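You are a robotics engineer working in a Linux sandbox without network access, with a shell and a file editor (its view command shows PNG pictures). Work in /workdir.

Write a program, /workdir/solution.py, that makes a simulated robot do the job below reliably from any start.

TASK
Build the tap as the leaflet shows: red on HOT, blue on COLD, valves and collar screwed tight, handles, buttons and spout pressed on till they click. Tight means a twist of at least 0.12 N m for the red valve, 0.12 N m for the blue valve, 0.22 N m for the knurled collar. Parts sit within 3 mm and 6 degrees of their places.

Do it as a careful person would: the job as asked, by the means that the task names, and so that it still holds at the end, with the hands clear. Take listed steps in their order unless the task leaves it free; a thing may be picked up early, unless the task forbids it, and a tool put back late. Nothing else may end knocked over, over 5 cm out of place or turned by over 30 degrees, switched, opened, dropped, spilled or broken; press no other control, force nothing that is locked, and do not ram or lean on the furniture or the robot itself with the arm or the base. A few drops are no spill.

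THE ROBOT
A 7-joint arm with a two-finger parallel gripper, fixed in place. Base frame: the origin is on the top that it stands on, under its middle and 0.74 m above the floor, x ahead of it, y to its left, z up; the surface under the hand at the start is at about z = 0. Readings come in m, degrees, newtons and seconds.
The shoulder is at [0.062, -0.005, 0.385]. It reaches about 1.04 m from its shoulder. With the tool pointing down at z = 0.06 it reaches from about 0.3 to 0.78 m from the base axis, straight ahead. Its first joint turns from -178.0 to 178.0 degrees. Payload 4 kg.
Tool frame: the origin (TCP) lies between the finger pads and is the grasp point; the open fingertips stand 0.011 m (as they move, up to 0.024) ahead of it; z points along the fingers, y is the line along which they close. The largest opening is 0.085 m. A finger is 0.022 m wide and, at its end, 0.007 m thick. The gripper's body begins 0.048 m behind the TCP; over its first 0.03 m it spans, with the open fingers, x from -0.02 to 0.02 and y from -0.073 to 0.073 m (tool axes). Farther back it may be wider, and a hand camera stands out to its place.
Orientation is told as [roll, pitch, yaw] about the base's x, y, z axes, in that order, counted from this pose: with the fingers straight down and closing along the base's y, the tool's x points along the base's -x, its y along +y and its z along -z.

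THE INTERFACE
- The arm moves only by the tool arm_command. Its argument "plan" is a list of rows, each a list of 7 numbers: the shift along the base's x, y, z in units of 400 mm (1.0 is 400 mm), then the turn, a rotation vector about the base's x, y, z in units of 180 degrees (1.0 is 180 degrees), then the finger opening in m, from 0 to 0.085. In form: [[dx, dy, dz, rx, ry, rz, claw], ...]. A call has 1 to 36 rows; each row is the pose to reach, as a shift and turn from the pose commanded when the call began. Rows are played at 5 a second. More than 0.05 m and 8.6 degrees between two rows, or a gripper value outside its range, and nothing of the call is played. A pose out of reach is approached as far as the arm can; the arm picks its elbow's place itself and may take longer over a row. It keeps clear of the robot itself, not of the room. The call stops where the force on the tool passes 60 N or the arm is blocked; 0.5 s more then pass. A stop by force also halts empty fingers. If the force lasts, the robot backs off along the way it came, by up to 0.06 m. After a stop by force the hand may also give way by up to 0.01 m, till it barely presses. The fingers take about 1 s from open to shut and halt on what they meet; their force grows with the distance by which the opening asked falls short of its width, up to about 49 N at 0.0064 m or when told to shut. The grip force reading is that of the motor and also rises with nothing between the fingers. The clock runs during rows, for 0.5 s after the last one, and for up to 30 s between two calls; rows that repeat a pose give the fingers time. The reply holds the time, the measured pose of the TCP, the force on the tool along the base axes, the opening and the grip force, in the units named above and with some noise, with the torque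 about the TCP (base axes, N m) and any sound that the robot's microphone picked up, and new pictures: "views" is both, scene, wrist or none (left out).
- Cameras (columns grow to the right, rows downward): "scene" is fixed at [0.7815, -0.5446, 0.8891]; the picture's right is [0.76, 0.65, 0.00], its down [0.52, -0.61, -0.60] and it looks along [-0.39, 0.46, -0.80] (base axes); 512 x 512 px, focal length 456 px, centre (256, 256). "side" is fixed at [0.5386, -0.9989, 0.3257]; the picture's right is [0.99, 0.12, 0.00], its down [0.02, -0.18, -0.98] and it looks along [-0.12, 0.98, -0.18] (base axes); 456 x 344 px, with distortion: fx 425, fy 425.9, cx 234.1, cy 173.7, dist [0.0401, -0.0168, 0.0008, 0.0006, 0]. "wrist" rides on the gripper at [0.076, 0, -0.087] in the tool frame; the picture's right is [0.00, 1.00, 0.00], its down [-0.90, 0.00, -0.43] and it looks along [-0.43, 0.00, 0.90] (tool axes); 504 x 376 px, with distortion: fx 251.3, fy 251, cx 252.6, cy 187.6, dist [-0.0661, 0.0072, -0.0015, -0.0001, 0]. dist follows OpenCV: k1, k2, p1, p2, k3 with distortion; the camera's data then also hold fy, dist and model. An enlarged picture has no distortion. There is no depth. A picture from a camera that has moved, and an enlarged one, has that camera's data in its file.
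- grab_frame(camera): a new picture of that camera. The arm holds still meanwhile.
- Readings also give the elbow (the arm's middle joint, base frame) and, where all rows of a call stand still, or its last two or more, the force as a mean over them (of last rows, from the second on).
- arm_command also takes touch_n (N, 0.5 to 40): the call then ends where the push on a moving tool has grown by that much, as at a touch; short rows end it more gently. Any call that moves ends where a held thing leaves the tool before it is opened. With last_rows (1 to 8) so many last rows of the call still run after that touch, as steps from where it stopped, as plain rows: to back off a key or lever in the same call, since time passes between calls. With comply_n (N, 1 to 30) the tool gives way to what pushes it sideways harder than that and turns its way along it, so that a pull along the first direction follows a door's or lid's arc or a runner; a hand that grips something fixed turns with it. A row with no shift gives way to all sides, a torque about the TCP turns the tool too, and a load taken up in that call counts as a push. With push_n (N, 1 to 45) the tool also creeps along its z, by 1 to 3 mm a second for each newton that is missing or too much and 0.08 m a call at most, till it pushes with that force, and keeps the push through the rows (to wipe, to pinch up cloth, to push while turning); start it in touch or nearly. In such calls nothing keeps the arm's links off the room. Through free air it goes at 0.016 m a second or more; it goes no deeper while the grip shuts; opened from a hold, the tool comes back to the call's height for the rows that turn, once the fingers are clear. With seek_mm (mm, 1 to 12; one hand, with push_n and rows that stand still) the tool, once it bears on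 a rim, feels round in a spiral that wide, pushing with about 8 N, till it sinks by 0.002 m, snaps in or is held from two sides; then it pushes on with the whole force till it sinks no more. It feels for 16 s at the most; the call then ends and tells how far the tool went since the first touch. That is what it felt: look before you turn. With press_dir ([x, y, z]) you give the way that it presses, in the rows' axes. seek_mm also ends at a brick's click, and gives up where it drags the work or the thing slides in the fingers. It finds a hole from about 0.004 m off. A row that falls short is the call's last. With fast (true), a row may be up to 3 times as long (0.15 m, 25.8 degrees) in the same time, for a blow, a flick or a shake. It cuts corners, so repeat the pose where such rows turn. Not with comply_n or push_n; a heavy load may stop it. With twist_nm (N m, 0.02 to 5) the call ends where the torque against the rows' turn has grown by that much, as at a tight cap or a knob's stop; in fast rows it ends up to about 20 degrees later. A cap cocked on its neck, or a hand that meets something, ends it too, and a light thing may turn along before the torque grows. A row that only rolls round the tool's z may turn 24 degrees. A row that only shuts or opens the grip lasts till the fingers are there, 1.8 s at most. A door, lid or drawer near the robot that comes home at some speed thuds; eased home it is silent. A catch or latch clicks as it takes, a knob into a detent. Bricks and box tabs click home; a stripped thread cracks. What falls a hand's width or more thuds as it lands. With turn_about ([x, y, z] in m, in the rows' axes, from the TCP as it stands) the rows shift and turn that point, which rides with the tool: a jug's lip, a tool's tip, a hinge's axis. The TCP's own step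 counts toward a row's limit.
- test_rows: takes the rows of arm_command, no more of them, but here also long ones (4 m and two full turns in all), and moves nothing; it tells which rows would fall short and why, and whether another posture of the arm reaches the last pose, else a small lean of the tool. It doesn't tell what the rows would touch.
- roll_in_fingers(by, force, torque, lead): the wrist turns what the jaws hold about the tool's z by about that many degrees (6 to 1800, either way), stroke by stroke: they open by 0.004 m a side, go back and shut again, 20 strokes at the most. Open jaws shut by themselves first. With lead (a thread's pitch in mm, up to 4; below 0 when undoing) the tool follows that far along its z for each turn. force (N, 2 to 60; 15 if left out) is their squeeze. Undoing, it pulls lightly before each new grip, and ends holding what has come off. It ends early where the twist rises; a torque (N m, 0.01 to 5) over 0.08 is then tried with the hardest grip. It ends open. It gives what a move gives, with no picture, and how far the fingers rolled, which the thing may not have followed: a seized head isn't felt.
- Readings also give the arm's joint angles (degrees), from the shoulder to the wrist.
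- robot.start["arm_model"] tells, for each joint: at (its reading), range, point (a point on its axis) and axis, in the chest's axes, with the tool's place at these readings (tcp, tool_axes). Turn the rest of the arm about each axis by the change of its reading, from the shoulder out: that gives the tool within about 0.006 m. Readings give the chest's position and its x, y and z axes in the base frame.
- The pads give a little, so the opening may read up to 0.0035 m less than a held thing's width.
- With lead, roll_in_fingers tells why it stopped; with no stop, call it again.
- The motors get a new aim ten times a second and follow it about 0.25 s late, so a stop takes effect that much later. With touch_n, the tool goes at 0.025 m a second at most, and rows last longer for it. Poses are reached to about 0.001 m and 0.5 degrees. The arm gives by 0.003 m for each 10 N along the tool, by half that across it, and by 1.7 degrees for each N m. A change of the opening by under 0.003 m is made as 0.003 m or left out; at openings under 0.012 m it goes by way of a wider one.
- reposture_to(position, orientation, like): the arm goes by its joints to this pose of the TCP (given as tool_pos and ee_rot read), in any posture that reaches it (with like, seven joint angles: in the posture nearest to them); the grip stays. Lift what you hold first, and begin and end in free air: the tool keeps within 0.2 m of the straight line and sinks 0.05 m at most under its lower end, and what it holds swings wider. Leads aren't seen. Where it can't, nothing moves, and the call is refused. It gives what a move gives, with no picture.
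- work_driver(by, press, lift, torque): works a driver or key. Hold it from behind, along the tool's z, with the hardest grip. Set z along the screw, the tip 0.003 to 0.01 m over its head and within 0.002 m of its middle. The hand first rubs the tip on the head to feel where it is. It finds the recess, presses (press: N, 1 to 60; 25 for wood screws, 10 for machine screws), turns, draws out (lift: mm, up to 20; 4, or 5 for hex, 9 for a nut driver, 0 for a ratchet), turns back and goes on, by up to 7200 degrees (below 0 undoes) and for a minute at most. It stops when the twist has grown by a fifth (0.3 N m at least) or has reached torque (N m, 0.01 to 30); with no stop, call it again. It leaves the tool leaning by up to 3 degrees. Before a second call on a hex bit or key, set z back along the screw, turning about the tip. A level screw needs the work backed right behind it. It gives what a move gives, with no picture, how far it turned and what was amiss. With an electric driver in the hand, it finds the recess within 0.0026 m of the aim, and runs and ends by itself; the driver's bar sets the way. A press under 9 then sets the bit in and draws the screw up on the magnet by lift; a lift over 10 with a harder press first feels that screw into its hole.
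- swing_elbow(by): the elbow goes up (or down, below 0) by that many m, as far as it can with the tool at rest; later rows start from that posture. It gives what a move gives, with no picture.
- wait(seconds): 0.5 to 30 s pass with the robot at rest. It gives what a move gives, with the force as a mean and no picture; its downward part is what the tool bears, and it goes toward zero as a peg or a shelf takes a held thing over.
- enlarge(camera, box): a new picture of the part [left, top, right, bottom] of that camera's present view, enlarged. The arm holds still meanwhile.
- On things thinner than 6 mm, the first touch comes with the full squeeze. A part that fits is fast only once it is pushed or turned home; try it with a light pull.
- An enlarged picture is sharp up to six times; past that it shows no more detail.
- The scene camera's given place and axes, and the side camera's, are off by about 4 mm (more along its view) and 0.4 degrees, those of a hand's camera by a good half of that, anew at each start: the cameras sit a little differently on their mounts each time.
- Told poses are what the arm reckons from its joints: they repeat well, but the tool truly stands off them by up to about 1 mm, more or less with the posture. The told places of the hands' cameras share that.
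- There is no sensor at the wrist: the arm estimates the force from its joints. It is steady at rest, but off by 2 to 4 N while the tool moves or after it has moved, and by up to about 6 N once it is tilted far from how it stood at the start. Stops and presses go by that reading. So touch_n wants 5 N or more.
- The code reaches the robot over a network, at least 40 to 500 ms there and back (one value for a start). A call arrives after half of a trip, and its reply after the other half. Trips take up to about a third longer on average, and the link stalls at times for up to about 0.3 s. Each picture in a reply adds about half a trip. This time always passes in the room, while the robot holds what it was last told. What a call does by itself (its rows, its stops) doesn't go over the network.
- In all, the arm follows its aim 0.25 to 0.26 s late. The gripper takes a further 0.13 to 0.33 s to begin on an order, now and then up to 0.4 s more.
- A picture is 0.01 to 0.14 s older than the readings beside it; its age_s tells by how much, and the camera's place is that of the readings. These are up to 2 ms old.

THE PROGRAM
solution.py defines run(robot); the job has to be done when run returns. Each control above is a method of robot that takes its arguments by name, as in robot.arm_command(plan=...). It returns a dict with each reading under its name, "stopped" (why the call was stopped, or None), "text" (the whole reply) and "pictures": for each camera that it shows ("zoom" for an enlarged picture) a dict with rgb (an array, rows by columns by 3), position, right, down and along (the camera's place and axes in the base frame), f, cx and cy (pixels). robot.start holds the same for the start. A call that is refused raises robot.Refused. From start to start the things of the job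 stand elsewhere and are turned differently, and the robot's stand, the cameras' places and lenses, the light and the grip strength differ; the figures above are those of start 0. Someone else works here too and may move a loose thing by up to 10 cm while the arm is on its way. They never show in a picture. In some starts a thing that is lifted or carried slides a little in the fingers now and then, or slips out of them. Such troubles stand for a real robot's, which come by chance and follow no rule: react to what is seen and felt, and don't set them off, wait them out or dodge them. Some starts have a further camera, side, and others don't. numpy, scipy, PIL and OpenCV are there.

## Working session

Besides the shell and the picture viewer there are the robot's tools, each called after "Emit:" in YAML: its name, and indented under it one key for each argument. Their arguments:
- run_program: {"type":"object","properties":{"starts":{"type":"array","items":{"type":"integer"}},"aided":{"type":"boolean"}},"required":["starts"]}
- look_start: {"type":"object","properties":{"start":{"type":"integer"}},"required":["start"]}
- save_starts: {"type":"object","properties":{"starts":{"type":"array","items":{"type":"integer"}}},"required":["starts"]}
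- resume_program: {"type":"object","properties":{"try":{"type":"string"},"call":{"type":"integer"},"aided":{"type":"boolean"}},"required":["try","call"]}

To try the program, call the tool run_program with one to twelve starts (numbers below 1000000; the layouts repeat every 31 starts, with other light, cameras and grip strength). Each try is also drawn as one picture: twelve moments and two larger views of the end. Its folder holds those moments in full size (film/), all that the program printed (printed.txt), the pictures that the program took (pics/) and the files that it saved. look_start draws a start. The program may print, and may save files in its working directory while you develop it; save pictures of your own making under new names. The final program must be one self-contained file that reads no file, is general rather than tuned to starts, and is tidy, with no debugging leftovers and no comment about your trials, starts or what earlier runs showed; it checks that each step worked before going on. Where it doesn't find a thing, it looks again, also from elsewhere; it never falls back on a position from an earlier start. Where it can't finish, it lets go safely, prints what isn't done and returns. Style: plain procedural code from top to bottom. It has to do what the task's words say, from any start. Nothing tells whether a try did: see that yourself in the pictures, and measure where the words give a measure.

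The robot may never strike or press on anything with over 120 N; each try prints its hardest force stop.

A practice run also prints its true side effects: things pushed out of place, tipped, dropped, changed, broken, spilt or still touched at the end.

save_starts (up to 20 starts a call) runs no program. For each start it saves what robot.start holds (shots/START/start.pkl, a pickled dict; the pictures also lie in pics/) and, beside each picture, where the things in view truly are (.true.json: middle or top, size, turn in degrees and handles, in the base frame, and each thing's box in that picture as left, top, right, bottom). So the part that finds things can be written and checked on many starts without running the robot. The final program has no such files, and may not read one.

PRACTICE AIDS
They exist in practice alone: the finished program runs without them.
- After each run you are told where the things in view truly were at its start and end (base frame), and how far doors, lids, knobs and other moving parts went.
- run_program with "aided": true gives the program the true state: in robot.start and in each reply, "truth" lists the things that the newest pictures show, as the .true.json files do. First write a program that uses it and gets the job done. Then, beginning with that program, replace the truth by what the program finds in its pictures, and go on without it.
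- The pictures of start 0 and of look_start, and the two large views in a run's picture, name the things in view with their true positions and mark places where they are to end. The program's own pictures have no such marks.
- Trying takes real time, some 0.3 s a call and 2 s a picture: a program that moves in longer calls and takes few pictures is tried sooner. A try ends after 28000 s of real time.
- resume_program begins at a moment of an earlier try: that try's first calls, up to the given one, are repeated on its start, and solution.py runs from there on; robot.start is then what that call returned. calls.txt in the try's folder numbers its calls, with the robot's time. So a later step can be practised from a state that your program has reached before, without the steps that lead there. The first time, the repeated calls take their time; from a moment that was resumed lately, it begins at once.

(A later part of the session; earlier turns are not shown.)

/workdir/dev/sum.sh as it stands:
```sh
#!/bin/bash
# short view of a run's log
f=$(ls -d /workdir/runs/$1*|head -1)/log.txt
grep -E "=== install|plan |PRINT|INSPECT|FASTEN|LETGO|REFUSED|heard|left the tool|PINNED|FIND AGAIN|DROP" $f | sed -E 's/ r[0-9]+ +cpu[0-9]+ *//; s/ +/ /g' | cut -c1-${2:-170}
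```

```bash
cd /workdir; for s in 10 14 15; do echo "#### $s"; dev/sum.sh 037_start$s 150 | grep -vE "=== install"; done
```

```text
#### 10
[ 57 c51 ] plan red valve on HOT tool (-143.7 -190.3 28.9 | yaw -139.2 tilt 15.0) camup 0.26 width 0.0188 open 0.0348 J [-21. 75. 0. 36. -5. 55. 19.] 
[ 97 c67 ] LETGO red valve on HOT (205.1 -253.0 11.7 | yaw -169.1 tilt 89.4)
[ 116 c76 ] PINNED red valve on HOT (array([ 199.5, -225.6, 11.8]), '(204.8 -253.1 11.7 | yaw -169.2 tilt 89.9)') TRUE red valve [ 199.5 -226.5 12.3] 
[ 116 c76 ] plan red valve on HOT tool (197.1 -213.0 27.4 | yaw -79.1 tilt 30.0) camup 0.50 width 0.0277 open 0.0437 J [-17. 52. 0. 108. -71. 30. 139.
[ 160 c96 ] LETGO red valve on HOT (-89.8 0.3 54.6 | yaw -164.9 tilt 0.1)
[ 170 c103] INSPECT red valve on HOT (-89.8 -0.4 55.9 | yaw -165.2 tilt 0.4)
[ 284 c110] FASTEN red valve on HOT True (-89.8 -0.4 52.5 | yaw -165.2 tilt 0.4)
[ 287 c113] INSPECT red valve on HOT (-90.3 0.3 51.6 | yaw -165.0 tilt 0.4)
[ 287 c113] plan blue valve on COLD tool (-24.8 -153.8 27.9 | yaw 14.8 tilt 30.0) camup -0.50 width 0.0277 open 0.0437 J [ -13. 56. 0. 94. -100. -9. -
[ 322 c132] LETGO blue valve on COLD (90.2 -0.5 56.0 | yaw -104.9 tilt 0.1)
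[ 335 c140] INSPECT blue valve on COLD (90.0 -0.0 55.4 | yaw -105.0 tilt 0.5)
[ 459 c147] FASTEN blue valve on COLD True (90.0 -0.0 52.7 | yaw -105.0 tilt 0.5)
[ 461 c150] INSPECT blue valve on COLD (89.8 0.3 51.5 | yaw -104.6 tilt 0.5)
[ 461 c150] plan shroud on HOT tool (-116.6 115.4 27.8 | yaw 167.6 tilt 15.0) camup 0.26 width 0.037 open 0.053 J [-40. 60. 0. 72. 9. 34. -25.] 
[ 489 c166] LETGO shroud on HOT (-91.0 0.1 70.0 | yaw -119.9 tilt 0.2)
[ 494 c171] INSPECT shroud on HOT (-90.5 -0.0 69.9 | yaw -120.7 tilt 0.0)
[ 494 c171] FASTEN shroud on HOT True (-90.5 -0.0 69.9 | yaw -120.7 tilt 0.0)
[ 496 c173] INSPECT shroud on HOT (-90.3 0.1 69.4 | yaw -121.2 tilt 0.3)
[ 496 c173] plan shroud on COLD tool (298.9 201.9 28.4 | yaw -84.2 tilt 30.0) camup -0.50 width 0.037 open 0.043 J [-23. 49. 0. 141. 90. 29. -19.] 
[ 508 c179] plan shroud on COLD tool (296.0 209.1 28.0 | yaw -174.8 tilt 0.0) camup 0.00 width 0.037 open 0.053 J [-59. 40. 0. 140. -6. -0. 25.] 
[ 542 c197] LETGO shroud on COLD (89.5 -0.5 69.9 | yaw -89.8 tilt 0.1)
[ 547 c201] INSPECT shroud on COLD (89.4 0.1 69.8 | yaw -89.0 tilt 0.1)
[ 547 c201] FASTEN shroud on COLD True (89.4 0.1 69.8 | yaw -89.0 tilt 0.1)
[ 548 c203] INSPECT shroud on COLD (89.4 0.1 69.9 | yaw -87.5 tilt 0.1)
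[ 548 c203] plan red handle on HOT tool (45.1 -260.0 24.2 | yaw -94.0 tilt 0.0) camup -0.00 width 0.058 open 0.07400000000000001 J [-6. 66. 0. 55. 0. 
[ 570 c217] LETGO red handle on HOT (-90.3 0.3 94.9 | yaw -89.9 tilt 0.1)
[ 575 c222] INSPECT red handle on HOT (-90.1 -0.0 94.3 | yaw -89.9 tilt 0.3)
[ 586 c226] . arm_c 12 (-91.2 -0.3 139.4 | yaw -89.8 tilt 0.0) w0.0 F [-16.5 11.3 44.6] J [-32 64 0 50 0 67 78] {'push_n': 45, 'press_dir': [0, 0, -1]
[ 587 c227] FASTEN red handle on HOT True (-90.1 -0.0 94.1 | yaw -89.9 tilt 0.3)
[ 589 c230] INSPECT red handle on HOT (-89.6 -0.4 93.6 | yaw -89.8 tilt 0.6)
[ 589 c230] plan blue handle on COLD tool (155.5 -131.0 24.4 | yaw -29.2 tilt 0.4) camup -0.00 width 0.058 open 0.07400000000000001 J [-10. 50. 0. 98.
[ 616 c247] LETGO blue handle on COLD (89.5 -0.7 94.5 | yaw -180.0 tilt 0.4)
[ 620 c252] INSPECT blue handle on COLD (90.0 -0.7 95.1 | yaw -180.0 tilt 0.7)
[ 630 c256] . arm_c 12 (89.8 0.0 139.6 | yaw -89.9 tilt 0.1) w0.0 F [-13.1 6.4 43.7] J [-28 44 -1 97 1 40 72] {'push_n': 45, 'press_dir': [0, 0, -1]} 
[ 632 c257] FASTEN blue handle on COLD True (90.0 -0.7 94.3 | yaw -180.0 tilt 0.7)
[ 634 c260] INSPECT blue handle on COLD (90.5 -0.3 93.4 | yaw -179.9 tilt 0.6)
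[ 634 c260] plan red button on HOT tool (-98.7 -313.7 31.4 | yaw -126.4 tilt 15.0) camup 0.26 width 0.019 open 0.035 J [-12. 82. 0. 19. -6. 65. 23.] 
[ 662 c276] LETGO red button on HOT (-89.7 0.4 112.6 | yaw 180.0 tilt 0.1)
[ 667 c281] INSPECT red button on HOT (-89.8 0.1 111.2 | yaw -178.2 tilt 0.1)
[ 674 c284] . arm_c 12 (-90.8 0.3 150.1 | yaw -117.3 tilt 0.1) w0.0 F [-11.7 6.6 29.1] J [-30 62 6 50 -6 68 53] {'push_n': 30, 'press_dir': [0, 0, -1]
[ 675 c285] FASTEN red button on HOT True (-89.8 0.1 110.8 | yaw -178.2 tilt 0.1)
[ 678 c288] INSPECT red button on HOT (-90.1 -0.3 110.3 | yaw -177.8 tilt 0.1)
[ 678 c288] plan blue button on COLD tool (416.3 -105.8 31.5 | yaw -90.4 tilt 15.0) camup -0.26 width 0.019 open 0.035 J [ 22. 43. 0. 123. 12. 28. 12.
[ 706 c304] LETGO blue button on COLD (90.0 -0.3 111.9 | yaw 0.2 tilt 0.1)
[ 711 c309] INSPECT blue button on COLD (89.7 0.6 112.1 | yaw 1.0 tilt 0.2)
[ 718 c312] . arm_c 12 (89.6 -0.1 150.2 | yaw 125.4 tilt 0.1) w0.0 F [-7.5 5.3 30.6] J [-22 42 10 97 -10 42 -63] {'push_n': 30, 'press_dir': [0, 0, -1
[ 720 c313] FASTEN blue button on COLD True (89.7 0.6 110.9 | yaw 1.0 tilt 0.2)
[ 722 c316] INSPECT blue button on COLD (89.7 0.5 110.9 | yaw 0.1 tilt 0.1)
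[ 722 c316] plan liner tool (-15.8 -83.6 45.2 | yaw 104.8 tilt 0.9) camup -0.00 width 0.032 open 0.048 J [-23. 61. 0. 65. -0. 55. -97.] 
[ 744 c332] LETGO liner (-0.8 -0.7 78.4 | yaw -135.2 tilt 0.2)
[ 750 c338] INSPECT liner (-0.6 -0.3 78.1 | yaw -135.4 tilt 0.4)
[ 758 c342] FASTEN liner True (-0.6 -0.3 60.6 | yaw -135.4 tilt 0.4)
[ 761 c345] INSPECT liner (-0.5 -0.1 59.4 | yaw -135.4 tilt 0.3)
[ 761 c345] plan collar tool (297.8 -78.1 34.0 | yaw 150.2 tilt 15.0) camup -0.26 width 0.0428 open 0.0588 J [-16. 43. 0. 121. -30. 27. -31.] 
[ 788 c361] LETGO collar (0.6 -0.1 74.8 | yaw -179.8 tilt 0.3)
[ 793 c365] INSPECT collar (0.3 0.5 76.3 | yaw 178.2 tilt 0.5)
[ 919 c371] FASTEN collar True (0.3 0.5 72.9 | yaw 178.2 tilt 0.5)
[ 920 c373] INSPECT collar (-1.3 0.3 72.2 | yaw 177.0 tilt 0.6)
[ 920 c373] plan spout tool (-242.7 56.8 99.0 | yaw 60.9 tilt 30.0) camup -0.50 width 0.021 open 0.037000000000000005 J [ -48. 76. 0. 25. -29. 65. -10
[ 966 c394] . arm_c 12 (4.8 9.8 144.9 | yaw 60.3 tilt 35.8) w20.7 F [-10.2 7.5 27.5] J [-53 48 -8 103 -66 28 -57] {'push_n': 30, 'press_dir': [0, 0, -
[ 966 c394] LETGO spout (-1.3 -2.1 52.3 | yaw 0.3 tilt 0.9)
[ 981 c405] INSPECT spout (-0.4 -0.7 52.5 | yaw -0.4 tilt 0.2)
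[ 981 c405] FASTEN spout True (-0.4 -0.7 52.5 | yaw -0.4 tilt 0.2)
[ 983 c408] INSPECT spout (-0.5 -0.7 52.4 | yaw -0.4 tilt 0.2)
[ 986 c409] PRINT The tap is built.
[ 986 c409] PRINT real 812
#### 14
[ 45 c48 ] plan red valve on HOT tool (-192.0 126.3 27.3 | yaw 28.3 tilt 30.0) camup -0.50 width 0.0277 open 0.0437 J [ 45. 49. 0. 124. 23. 36. 6.] de
[ 81 c63 ] LETGO red valve on HOT (-10.5 -150.9 11.8 | yaw -31.8 tilt 90.1)
[ 96 c72 ] PINNED red valve on HOT (array([ -25.6, -175.4, 12.3]), '(-11.0 -151.5 12.3 | yaw -31.3 tilt 90.0)') TRUE red valve [ -26.7 -175.8 11.9] ya
[ 96 c72 ] plan red valve on HOT tool (-32.0 -186.6 28.0 | yaw 58.1 tilt 30.0) camup 0.50 width 0.0277 open 0.0437 J [-15. 64. 0. 71. -28. 65. 135.] 
[ 131 c90 ] LETGO red valve on HOT (-89.9 0.2 54.6 | yaw -0.1 tilt 0.2)
[ 140 c97 ] INSPECT red valve on HOT (-90.1 -0.1 54.9 | yaw 0.4 tilt 0.3)
[ 255 c104] FASTEN red valve on HOT True (-90.1 -0.1 51.1 | yaw 0.4 tilt 0.3)
[ 257 c107] INSPECT red valve on HOT (-90.1 -0.5 50.9 | yaw 0.6 tilt 0.2)
[ 257 c107] plan blue valve on COLD tool (17.5 -94.6 26.5 | yaw -134.6 tilt 0.1) camup -0.00 width 0.0188 open 0.0348 J [ 11. 52. 0. 92. -0. 36. -100.
[ 287 c120] LETGO blue valve on COLD (-19.5 -170.0 11.5 | yaw 135.4 tilt 89.6)
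[ 306 c129] PINNED blue valve on COLD (array([ -0.1, -149.9, 11.9]), '(-19.8 -169.8 12.2 | yaw 134.4 tilt 90.5)') TRUE blue valve [ -1.1 -150.4 11.9] 
[ 306 c129] plan blue valve on COLD tool (8.9 -140.7 27.5 | yaw -134.8 tilt 30.0) camup 0.50 width 0.0277 open 0.0437 J [ 22. 61. 0. 78. 34. 57. -134.
[ 338 c147] LETGO blue valve on COLD (90.0 -0.7 54.6 | yaw -119.8 tilt 0.2)
[ 347 c154] INSPECT blue valve on COLD (89.9 -0.6 56.3 | yaw -120.0 tilt 0.5)
[ 471 c161] FASTEN blue valve on COLD True (89.9 -0.6 51.9 | yaw -120.0 tilt 0.5)
[ 473 c164] INSPECT blue valve on COLD (90.2 -0.5 51.7 | yaw -119.6 tilt 0.4)
[ 473 c164] plan shroud on HOT tool (208.3 -178.5 26.4 | yaw -96.2 tilt 15.0) camup 0.26 width 0.037 open 0.053 J [ 20. 75. 0. 37. 16. 65. -77.] 
[ 498 c179] LETGO shroud on HOT (-89.7 0.7 69.4 | yaw -104.9 tilt 0.2)
[ 502 c183] INSPECT shroud on HOT (-90.2 0.7 69.7 | yaw -103.4 tilt 0.6)
[ 502 c183] FASTEN shroud on HOT True (-90.2 0.7 69.7 | yaw -103.4 tilt 0.6)
[ 503 c185] INSPECT shroud on HOT (-90.5 0.6 70.2 | yaw -103.3 tilt 0.8)
[ 503 c185] plan shroud on COLD tool (77.3 78.4 27.5 | yaw -95.8 tilt 15.0) camup 0.26 width 0.037 open 0.053 J [ 41. 52. 0. 96. 26. 37. -112.] 
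[ 524 c200] LETGO shroud on COLD (90.2 -0.3 69.5 | yaw -45.0 tilt 0.1)
[ 528 c204] INSPECT shroud on COLD (90.3 -0.8 71.0 | yaw -46.3 tilt 1.2)
[ 528 c204] FASTEN shroud on COLD True (90.3 -0.8 71.0 | yaw -46.3 tilt 1.2)
[ 529 c206] INSPECT shroud on COLD (90.4 -1.1 71.3 | yaw -46.1 tilt 1.5)
[ 529 c206] plan red handle on HOT tool (240.5 19.4 23.9 | yaw -57.6 tilt 0.2) camup 0.00 width 0.058 open 0.07400000000000001 J [ 30. 69. 0. 48. -0. 
[ 553 c223] LETGO red handle on HOT (-89.5 0.3 94.8 | yaw -0.1 tilt 0.0)
[ 556 c227] INSPECT red handle on HOT (-89.8 -0.4 95.1 | yaw -0.0 tilt 0.7)
[ 562 c230] . arm_c 12 (-90.2 -0.0 138.9 | yaw -90.2 tilt 0.1) w0.0 F [-6.4 -1.8 29.9] J [ 14 34 1 120 -2 26 -57] {'push_n': 30, 'press_dir': [0, 0, -
[ 563 c231] FASTEN red handle on HOT True (-89.8 -0.4 93.4 | yaw -0.0 tilt 0.7)
[ 566 c234] INSPECT red handle on HOT (-89.9 -0.6 93.6 | yaw -0.0 tilt 0.9)
[ 566 c234] plan blue handle on COLD tool (336.3 16.5 26.2 | yaw -40.7 tilt 15.1) camup 0.26 width 0.058 open 0.07400000000000001 J [ 34. 74. 0. 38. 9
[ 591 c251] LETGO blue handle on COLD (90.5 -0.7 94.8 | yaw -90.2 tilt 0.1)
[ 595 c255] INSPECT blue handle on COLD (90.2 -0.5 94.3 | yaw -90.2 tilt 0.4)
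[ 601 c258] . arm_c 12 (91.0 0.0 138.9 | yaw -90.4 tilt 0.3) w0.0 F [-7.7 -5.5 29.2] J [ 18 48 -9 86 9 46 -76] {'push_n': 30, 'press_dir': [0, 0, -1]}
[ 602 c259] FASTEN blue handle on COLD True (90.2 -0.5 93.7 | yaw -90.2 tilt 0.4)
[ 604 c262] INSPECT blue handle on COLD (89.9 -0.9 94.2 | yaw -90.2 tilt 0.9)
[ 604 c262] plan red button on HOT tool (283.7 -203.9 31.3 | yaw 170.6 tilt 15.1) camup -0.26 width 0.019 open 0.035 J [ 13. 82. 0. 18. -7. 66. -155.]
[ 632 c280] LETGO red button on HOT (-89.6 0.4 113.0 | yaw -0.2 tilt 0.0)
[ 637 c285] INSPECT red button on HOT (-90.4 -0.3 111.2 | yaw -2.2 tilt 0.0)
[ 643 c288] . arm_c 12 (-89.7 -0.0 149.3 | yaw -155.5 tilt 0.3) w0.0 F [-5. -2.5 31.2] J [ 28 34 21 120 -24 30 -100] {'push_n': 30, 'press_dir': [0, 0
[ 644 c289] FASTEN red button on HOT True (-90.4 -0.3 109.8 | yaw -2.2 tilt 0.0)
[ 647 c292] INSPECT red button on HOT (-90.5 -0.3 110.7 | yaw -2.4 tilt 0.2)
[ 647 c292] plan blue button on COLD tool (331.3 173.2 31.2 | yaw -5.9 tilt 15.1) camup 0.26 width 0.019 open 0.035 J [44. 68. 0. 53. 2. 44. -6.] 
[ 673 c307] LETGO blue button on COLD (89.8 -0.1 112.3 | yaw 0.0 tilt 0.2)
[ 677 c312] INSPECT blue button on COLD (90.3 0.0 111.7 | yaw -1.1 tilt 0.1)
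[ 684 c315] . arm_c 12 (90.6 0.2 149.5 | yaw 8.6 tilt 0.1) w0.0 F [-11.2 -5.9 31. ] J [28 47 8 86 -8 47 36] {'push_n': 30, 'press_dir': [0, 0, -1]} >>
[ 685 c316] FASTEN blue button on COLD True (90.3 0.0 110.3 | yaw -1.1 tilt 0.1)
[ 687 c319] INSPECT blue button on COLD (90.2 0.1 110.2 | yaw -1.0 tilt 0.1)
[ 687 c319] plan liner tool (-16.6 123.0 46.7 | yaw 23.8 tilt 15.0) camup -0.26 width 0.032 open 0.048 J [ 40. 47. 0. 102. 10. 44. 21.] 
[ 705 c335] LETGO liner (-0.5 -0.2 79.5 | yaw -59.8 tilt 0.1)
[ 711 c341] INSPECT liner (0.4 0.2 79.3 | yaw -59.4 tilt 0.1)
[ 721 c346] FASTEN liner True (0.4 0.2 59.8 | yaw -59.4 tilt 0.1)
[ 723 c349] INSPECT liner (0.7 -0.2 59.3 | yaw -60.0 tilt 0.1)
[ 723 c349] plan collar tool (251.0 -90.3 32.9 | yaw -30.0 tilt 15.1) camup 0.26 width 0.0428 open 0.0588 J [22. 65. 0. 60. 2. 41. -8.] 
[ 755 c367] LETGO collar (0.3 -0.2 76.5 | yaw -90.1 tilt 0.1)
[ 759 c371] INSPECT collar (0.7 -0.7 76.6 | yaw -90.4 tilt 0.3)
[ 884 c378] FASTEN collar True (0.7 -0.7 72.6 | yaw -90.4 tilt 0.3)
[ 884 c380] INSPECT collar (0.7 -0.5 71.7 | yaw -90.9 tilt 0.3)
[ 884 c380] plan spout tool (-252.2 40.3 119.8 | yaw -89.9 tilt 15.0) camup -0.26 width 0.021 open 0.037000000000000005 J [-12. 24. 0. 135. -14. 34. -
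[ 915 c401] . arm_c 12 (-1.4 -6.5 169.9 | yaw -89.6 tilt 12.0) w20.8 F [-5.8 -4.4 27.7] J [ 11 41 0 97 -13 50 -47] {'push_n': 30, 'press_dir': [0, 0, 
[ 915 c401] LETGO spout (0.1 -0.9 52.2 | yaw 0.1 tilt 0.3)
[ 923 c410] INSPECT spout (-0.4 -0.3 51.2 | yaw 0.2 tilt 0.2)
[ 923 c410] FASTEN spout True (-0.4 -0.3 51.2 | yaw 0.2 tilt 0.2)
[ 925 c413] INSPECT spout (-0.3 -0.2 51.1 | yaw 0.2 tilt 0.2)
[ 927 c414] PRINT The tap is built.
[ 927 c414] PRINT real 814
#### 15
[ 44 c43 ] plan red valve on HOT tool (-62.8 91.7 32.0 | yaw -33.7 tilt 30.0) camup 0.50 width 0.0078 open 0.0238 J [ 51. 48. 0. 140. -33. -37. -9.] 
[ 87 c62 ] LETGO red valve on HOT (-89.8 -0.2 54.9 | yaw 134.9 tilt 0.1)
[ 100 c70 ] INSPECT red valve on HOT (-90.1 -0.2 55.3 | yaw 134.7 tilt 0.3)
[ 232 c77 ] FASTEN red valve on HOT True (-90.1 -0.2 51.2 | yaw 134.7 tilt 0.3)
[ 234 c80 ] INSPECT red valve on HOT (-90.1 -0.3 51.0 | yaw 134.5 tilt 0.4)
[ 234 c80 ] plan blue valve on COLD tool (63.5 -121.7 28.1 | yaw -150.4 tilt 30.0) camup -0.50 width 0.0277 open 0.0437 J [ 3. 57. 0. 91. -55. 35. -61
[ 265 c101] LETGO blue valve on COLD (89.8 0.5 55.6 | yaw 30.0 tilt 0.3)
[ 278 c109] INSPECT blue valve on COLD (90.0 -0.2 55.3 | yaw 30.7 tilt 0.4)
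[ 402 c117] FASTEN blue valve on COLD True (90.0 -0.2 52.5 | yaw 30.7 tilt 0.4)
[ 404 c120] INSPECT blue valve on COLD (90.6 -0.5 52.5 | yaw 31.2 tilt 0.6)
[ 404 c120] plan shroud on HOT tool (321.7 -154.8 27.0 | yaw -41.2 tilt 30.0) camup 0.50 width 0.037 open 0.053 J [ 28. 76. 0. 39. 20. 38. -37.] 
[ 439 c138] LETGO shroud on HOT (-89.6 -0.3 69.6 | yaw -119.9 tilt 0.3)
[ 447 c144] INSPECT shroud on HOT (-89.3 -0.1 69.7 | yaw -119.5 tilt 0.3)
[ 447 c144] FASTEN shroud on HOT True (-89.3 -0.1 69.7 | yaw -119.5 tilt 0.3)
[ 448 c146] INSPECT shroud on HOT (-89.2 0.0 69.6 | yaw -119.6 tilt 0.5)
[ 448 c146] plan shroud on COLD tool (-184.3 -62.5 27.8 | yaw -40.0 tilt 15.0) camup -0.26 width 0.037 open 0.053 J [ 7. 47. 0. 111. -1. 37. -1.] 
[ 475 c161] LETGO shroud on COLD (90.1 -0.1 69.9 | yaw 14.9 tilt 0.1)
[ 479 c165] INSPECT shroud on COLD (90.3 -0.0 69.3 | yaw 14.7 tilt 0.1)
[ 479 c165] FASTEN shroud on COLD True (90.3 -0.0 69.3 | yaw 14.7 tilt 0.1)
[ 480 c167] INSPECT shroud on COLD (90.3 0.0 69.3 | yaw 14.5 tilt 0.2)
[ 480 c167] plan red handle on HOT tool (64.2 108.0 24.2 | yaw -6.0 tilt 0.2) camup 0.00 width 0.058 open 0.07400000000000001 J [41. 53. 0. 91. 0. 37.
[ 500 c183] LETGO red handle on HOT (-89.7 -0.6 94.5 | yaw -0.3 tilt 0.2)
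[ 505 c188] INSPECT red handle on HOT (-89.8 -0.2 94.6 | yaw -0.2 tilt 0.2)
[ 512 c192] . arm_c 12 (-89.9 0.7 139.5 | yaw 0.0 tilt 0.1) w0.0 F [-6.3 -3.1 29.9] J [ 22 36 -1 116 1 28 22] {'push_n': 30, 'press_dir': [0, 0, -1]} 
[ 513 c193] FASTEN red handle on HOT True (-89.8 -0.2 94.1 | yaw -0.2 tilt 0.2)
[ 516 c196] INSPECT red handle on HOT (-90.0 0.2 93.5 | yaw -0.2 tilt 0.2)
[ 516 c196] plan blue handle on COLD tool (201.2 114.4 24.0 | yaw 27.6 tilt 0.3) camup -0.00 width 0.058 open 0.07400000000000001 J [42. 67. 0. 54. 0.
[ 543 c214] LETGO blue handle on COLD (90.7 -0.1 94.8 | yaw 0.2 tilt 0.3)
[ 546 c218] INSPECT blue handle on COLD (90.4 -0.2 94.9 | yaw 0.2 tilt 0.2)
[ 553 c222] . arm_c 12 (90.4 0.3 139.7 | yaw 0.5 tilt 0.2) w0.0 F [-14.4 -7.1 29.5] J [29 51 -1 79 1 50 15] {'push_n': 30, 'press_dir': [0, 0, -1]} >>
[ 554 c223] FASTEN blue handle on COLD True (90.4 -0.2 94.4 | yaw 0.2 tilt 0.2)
[ 557 c226] INSPECT blue handle on COLD (89.9 -0.1 93.7 | yaw 0.3 tilt 0.3)
[ 557 c226] plan red button on HOT tool (191.3 -63.8 31.6 | yaw 11.9 tilt 15.0) camup 0.26 width 0.019 open 0.035 J [ 23. 62. 0. 68. -13. 39. 43.] 
[ 580 c242] LETGO red button on HOT (-89.5 0.4 112.4 | yaw 0.0 tilt 0.3)
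[ 585 c247] INSPECT red button on HOT (-89.6 0.5 112.0 | yaw -0.6 tilt 0.1)
[ 592 c250] . arm_c 12 (-90.0 0.2 150.1 | yaw 5.0 tilt 0.3) w0.0 F [-7.8 -4.6 30. ] J [ 35 35 16 116 -18 31 45] {'push_n': 30, 'press_dir': [0, 0, -1]
[ 593 c251] FASTEN red button on HOT True (-89.6 0.5 110.7 | yaw -0.6 tilt 0.1)
[ 595 c254] INSPECT red button on HOT (-89.6 0.1 110.7 | yaw -0.4 tilt 0.2)
[ 595 c254] plan blue button on COLD tool (41.0 -224.9 31.6 | yaw -2.7 tilt 15.0) camup 0.26 width 0.019 open 0.035 J [ 4. 56. 0. 83. -18. 31. 53.] 
[ 625 c272] LETGO blue button on COLD (90.1 0.3 112.6 | yaw 0.1 tilt 0.2)
[ 640 c280] INSPECT blue button on COLD (89.9 -0.2 112.0 | yaw 0.7 tilt 0.2)
[ 647 c283] . arm_c 12 (90.6 0.4 150.3 | yaw -97.3 tilt 0.1) w0.0 F [-10.9 -7.2 30. ] J [ 30 50 1 79 -1 51 -81] {'push_n': 30, 'press_dir': [0, 0, -1]
[ 648 c284] FASTEN blue button on COLD True (89.9 -0.2 111.0 | yaw 0.7 tilt 0.2)
[ 650 c287] INSPECT blue button on COLD (89.9 -0.6 110.9 | yaw 1.0 tilt 0.2)
[ 650 c287] plan liner tool (178.3 -212.0 47.4 | yaw -75.3 tilt 15.0) camup 0.26 width 0.032 open 0.048 J [ 20. 69. 0. 46. 14. 56. -58.] 
[ 680 c305] LETGO liner (0.6 0.1 79.5 | yaw -59.9 tilt 0.1)
[ 686 c310] INSPECT liner (0.3 0.3 79.2 | yaw -59.7 tilt 0.6)
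[ 695 c315] FASTEN liner True (0.3 0.3 60.7 | yaw -59.7 tilt 0.6)
[ 698 c318] INSPECT liner (-0.0 -0.2 59.4 | yaw -57.9 tilt 0.5)
[ 698 c318] plan collar tool (-39.8 -91.4 31.5 | yaw -110.9 tilt 0.6) camup 0.00 width 0.0428 open 0.0588 J [ 15. 49. 0. 99. 0. 33. -81.] 
[ 718 c333] LETGO collar (0.3 0.1 75.9 | yaw -45.3 tilt 0.6)
[ 721 c337] INSPECT collar (-0.5 -0.8 76.9 | yaw -44.4 tilt 0.4)
[ 851 c344] FASTEN collar True (-0.5 -0.8 73.3 | yaw -44.4 tilt 0.4)
[ 852 c346] INSPECT collar (1.1 -0.7 72.0 | yaw -43.6 tilt 0.1)
[ 852 c346] plan spout tool (-251.6 41.0 119.7 | yaw -89.7 tilt 15.0) camup -0.26 width 0.021 open 0.037000000000000005 J [ 3. 24. 0. 136. -21. 32. -2
[ 886 c368] . arm_c 12 (1.0 -4.8 167.6 | yaw -91.0 tilt 12.7) w20.7 F [-9.9 -2.5 29.1] J [ 19 43 0 92 -15 51 -55] {'push_n': 30, 'press_dir': [0, 0, -
[ 886 c368] LETGO spout (-0.1 1.5 50.7 | yaw 0.1 tilt 0.1)
[ 894 c377] INSPECT spout (0.1 -0.7 49.7 | yaw -0.1 tilt 1.3)
[ 894 c377] FASTEN spout True (0.1 -0.7 49.7 | yaw -0.1 tilt 1.3)
[ 896 c380] INSPECT spout (-0.0 -0.9 50.1 | yaw -0.2 tilt 1.2)
[ 898 c381] PRINT The tap is built.
[ 898 c381] PRINT real 746
```

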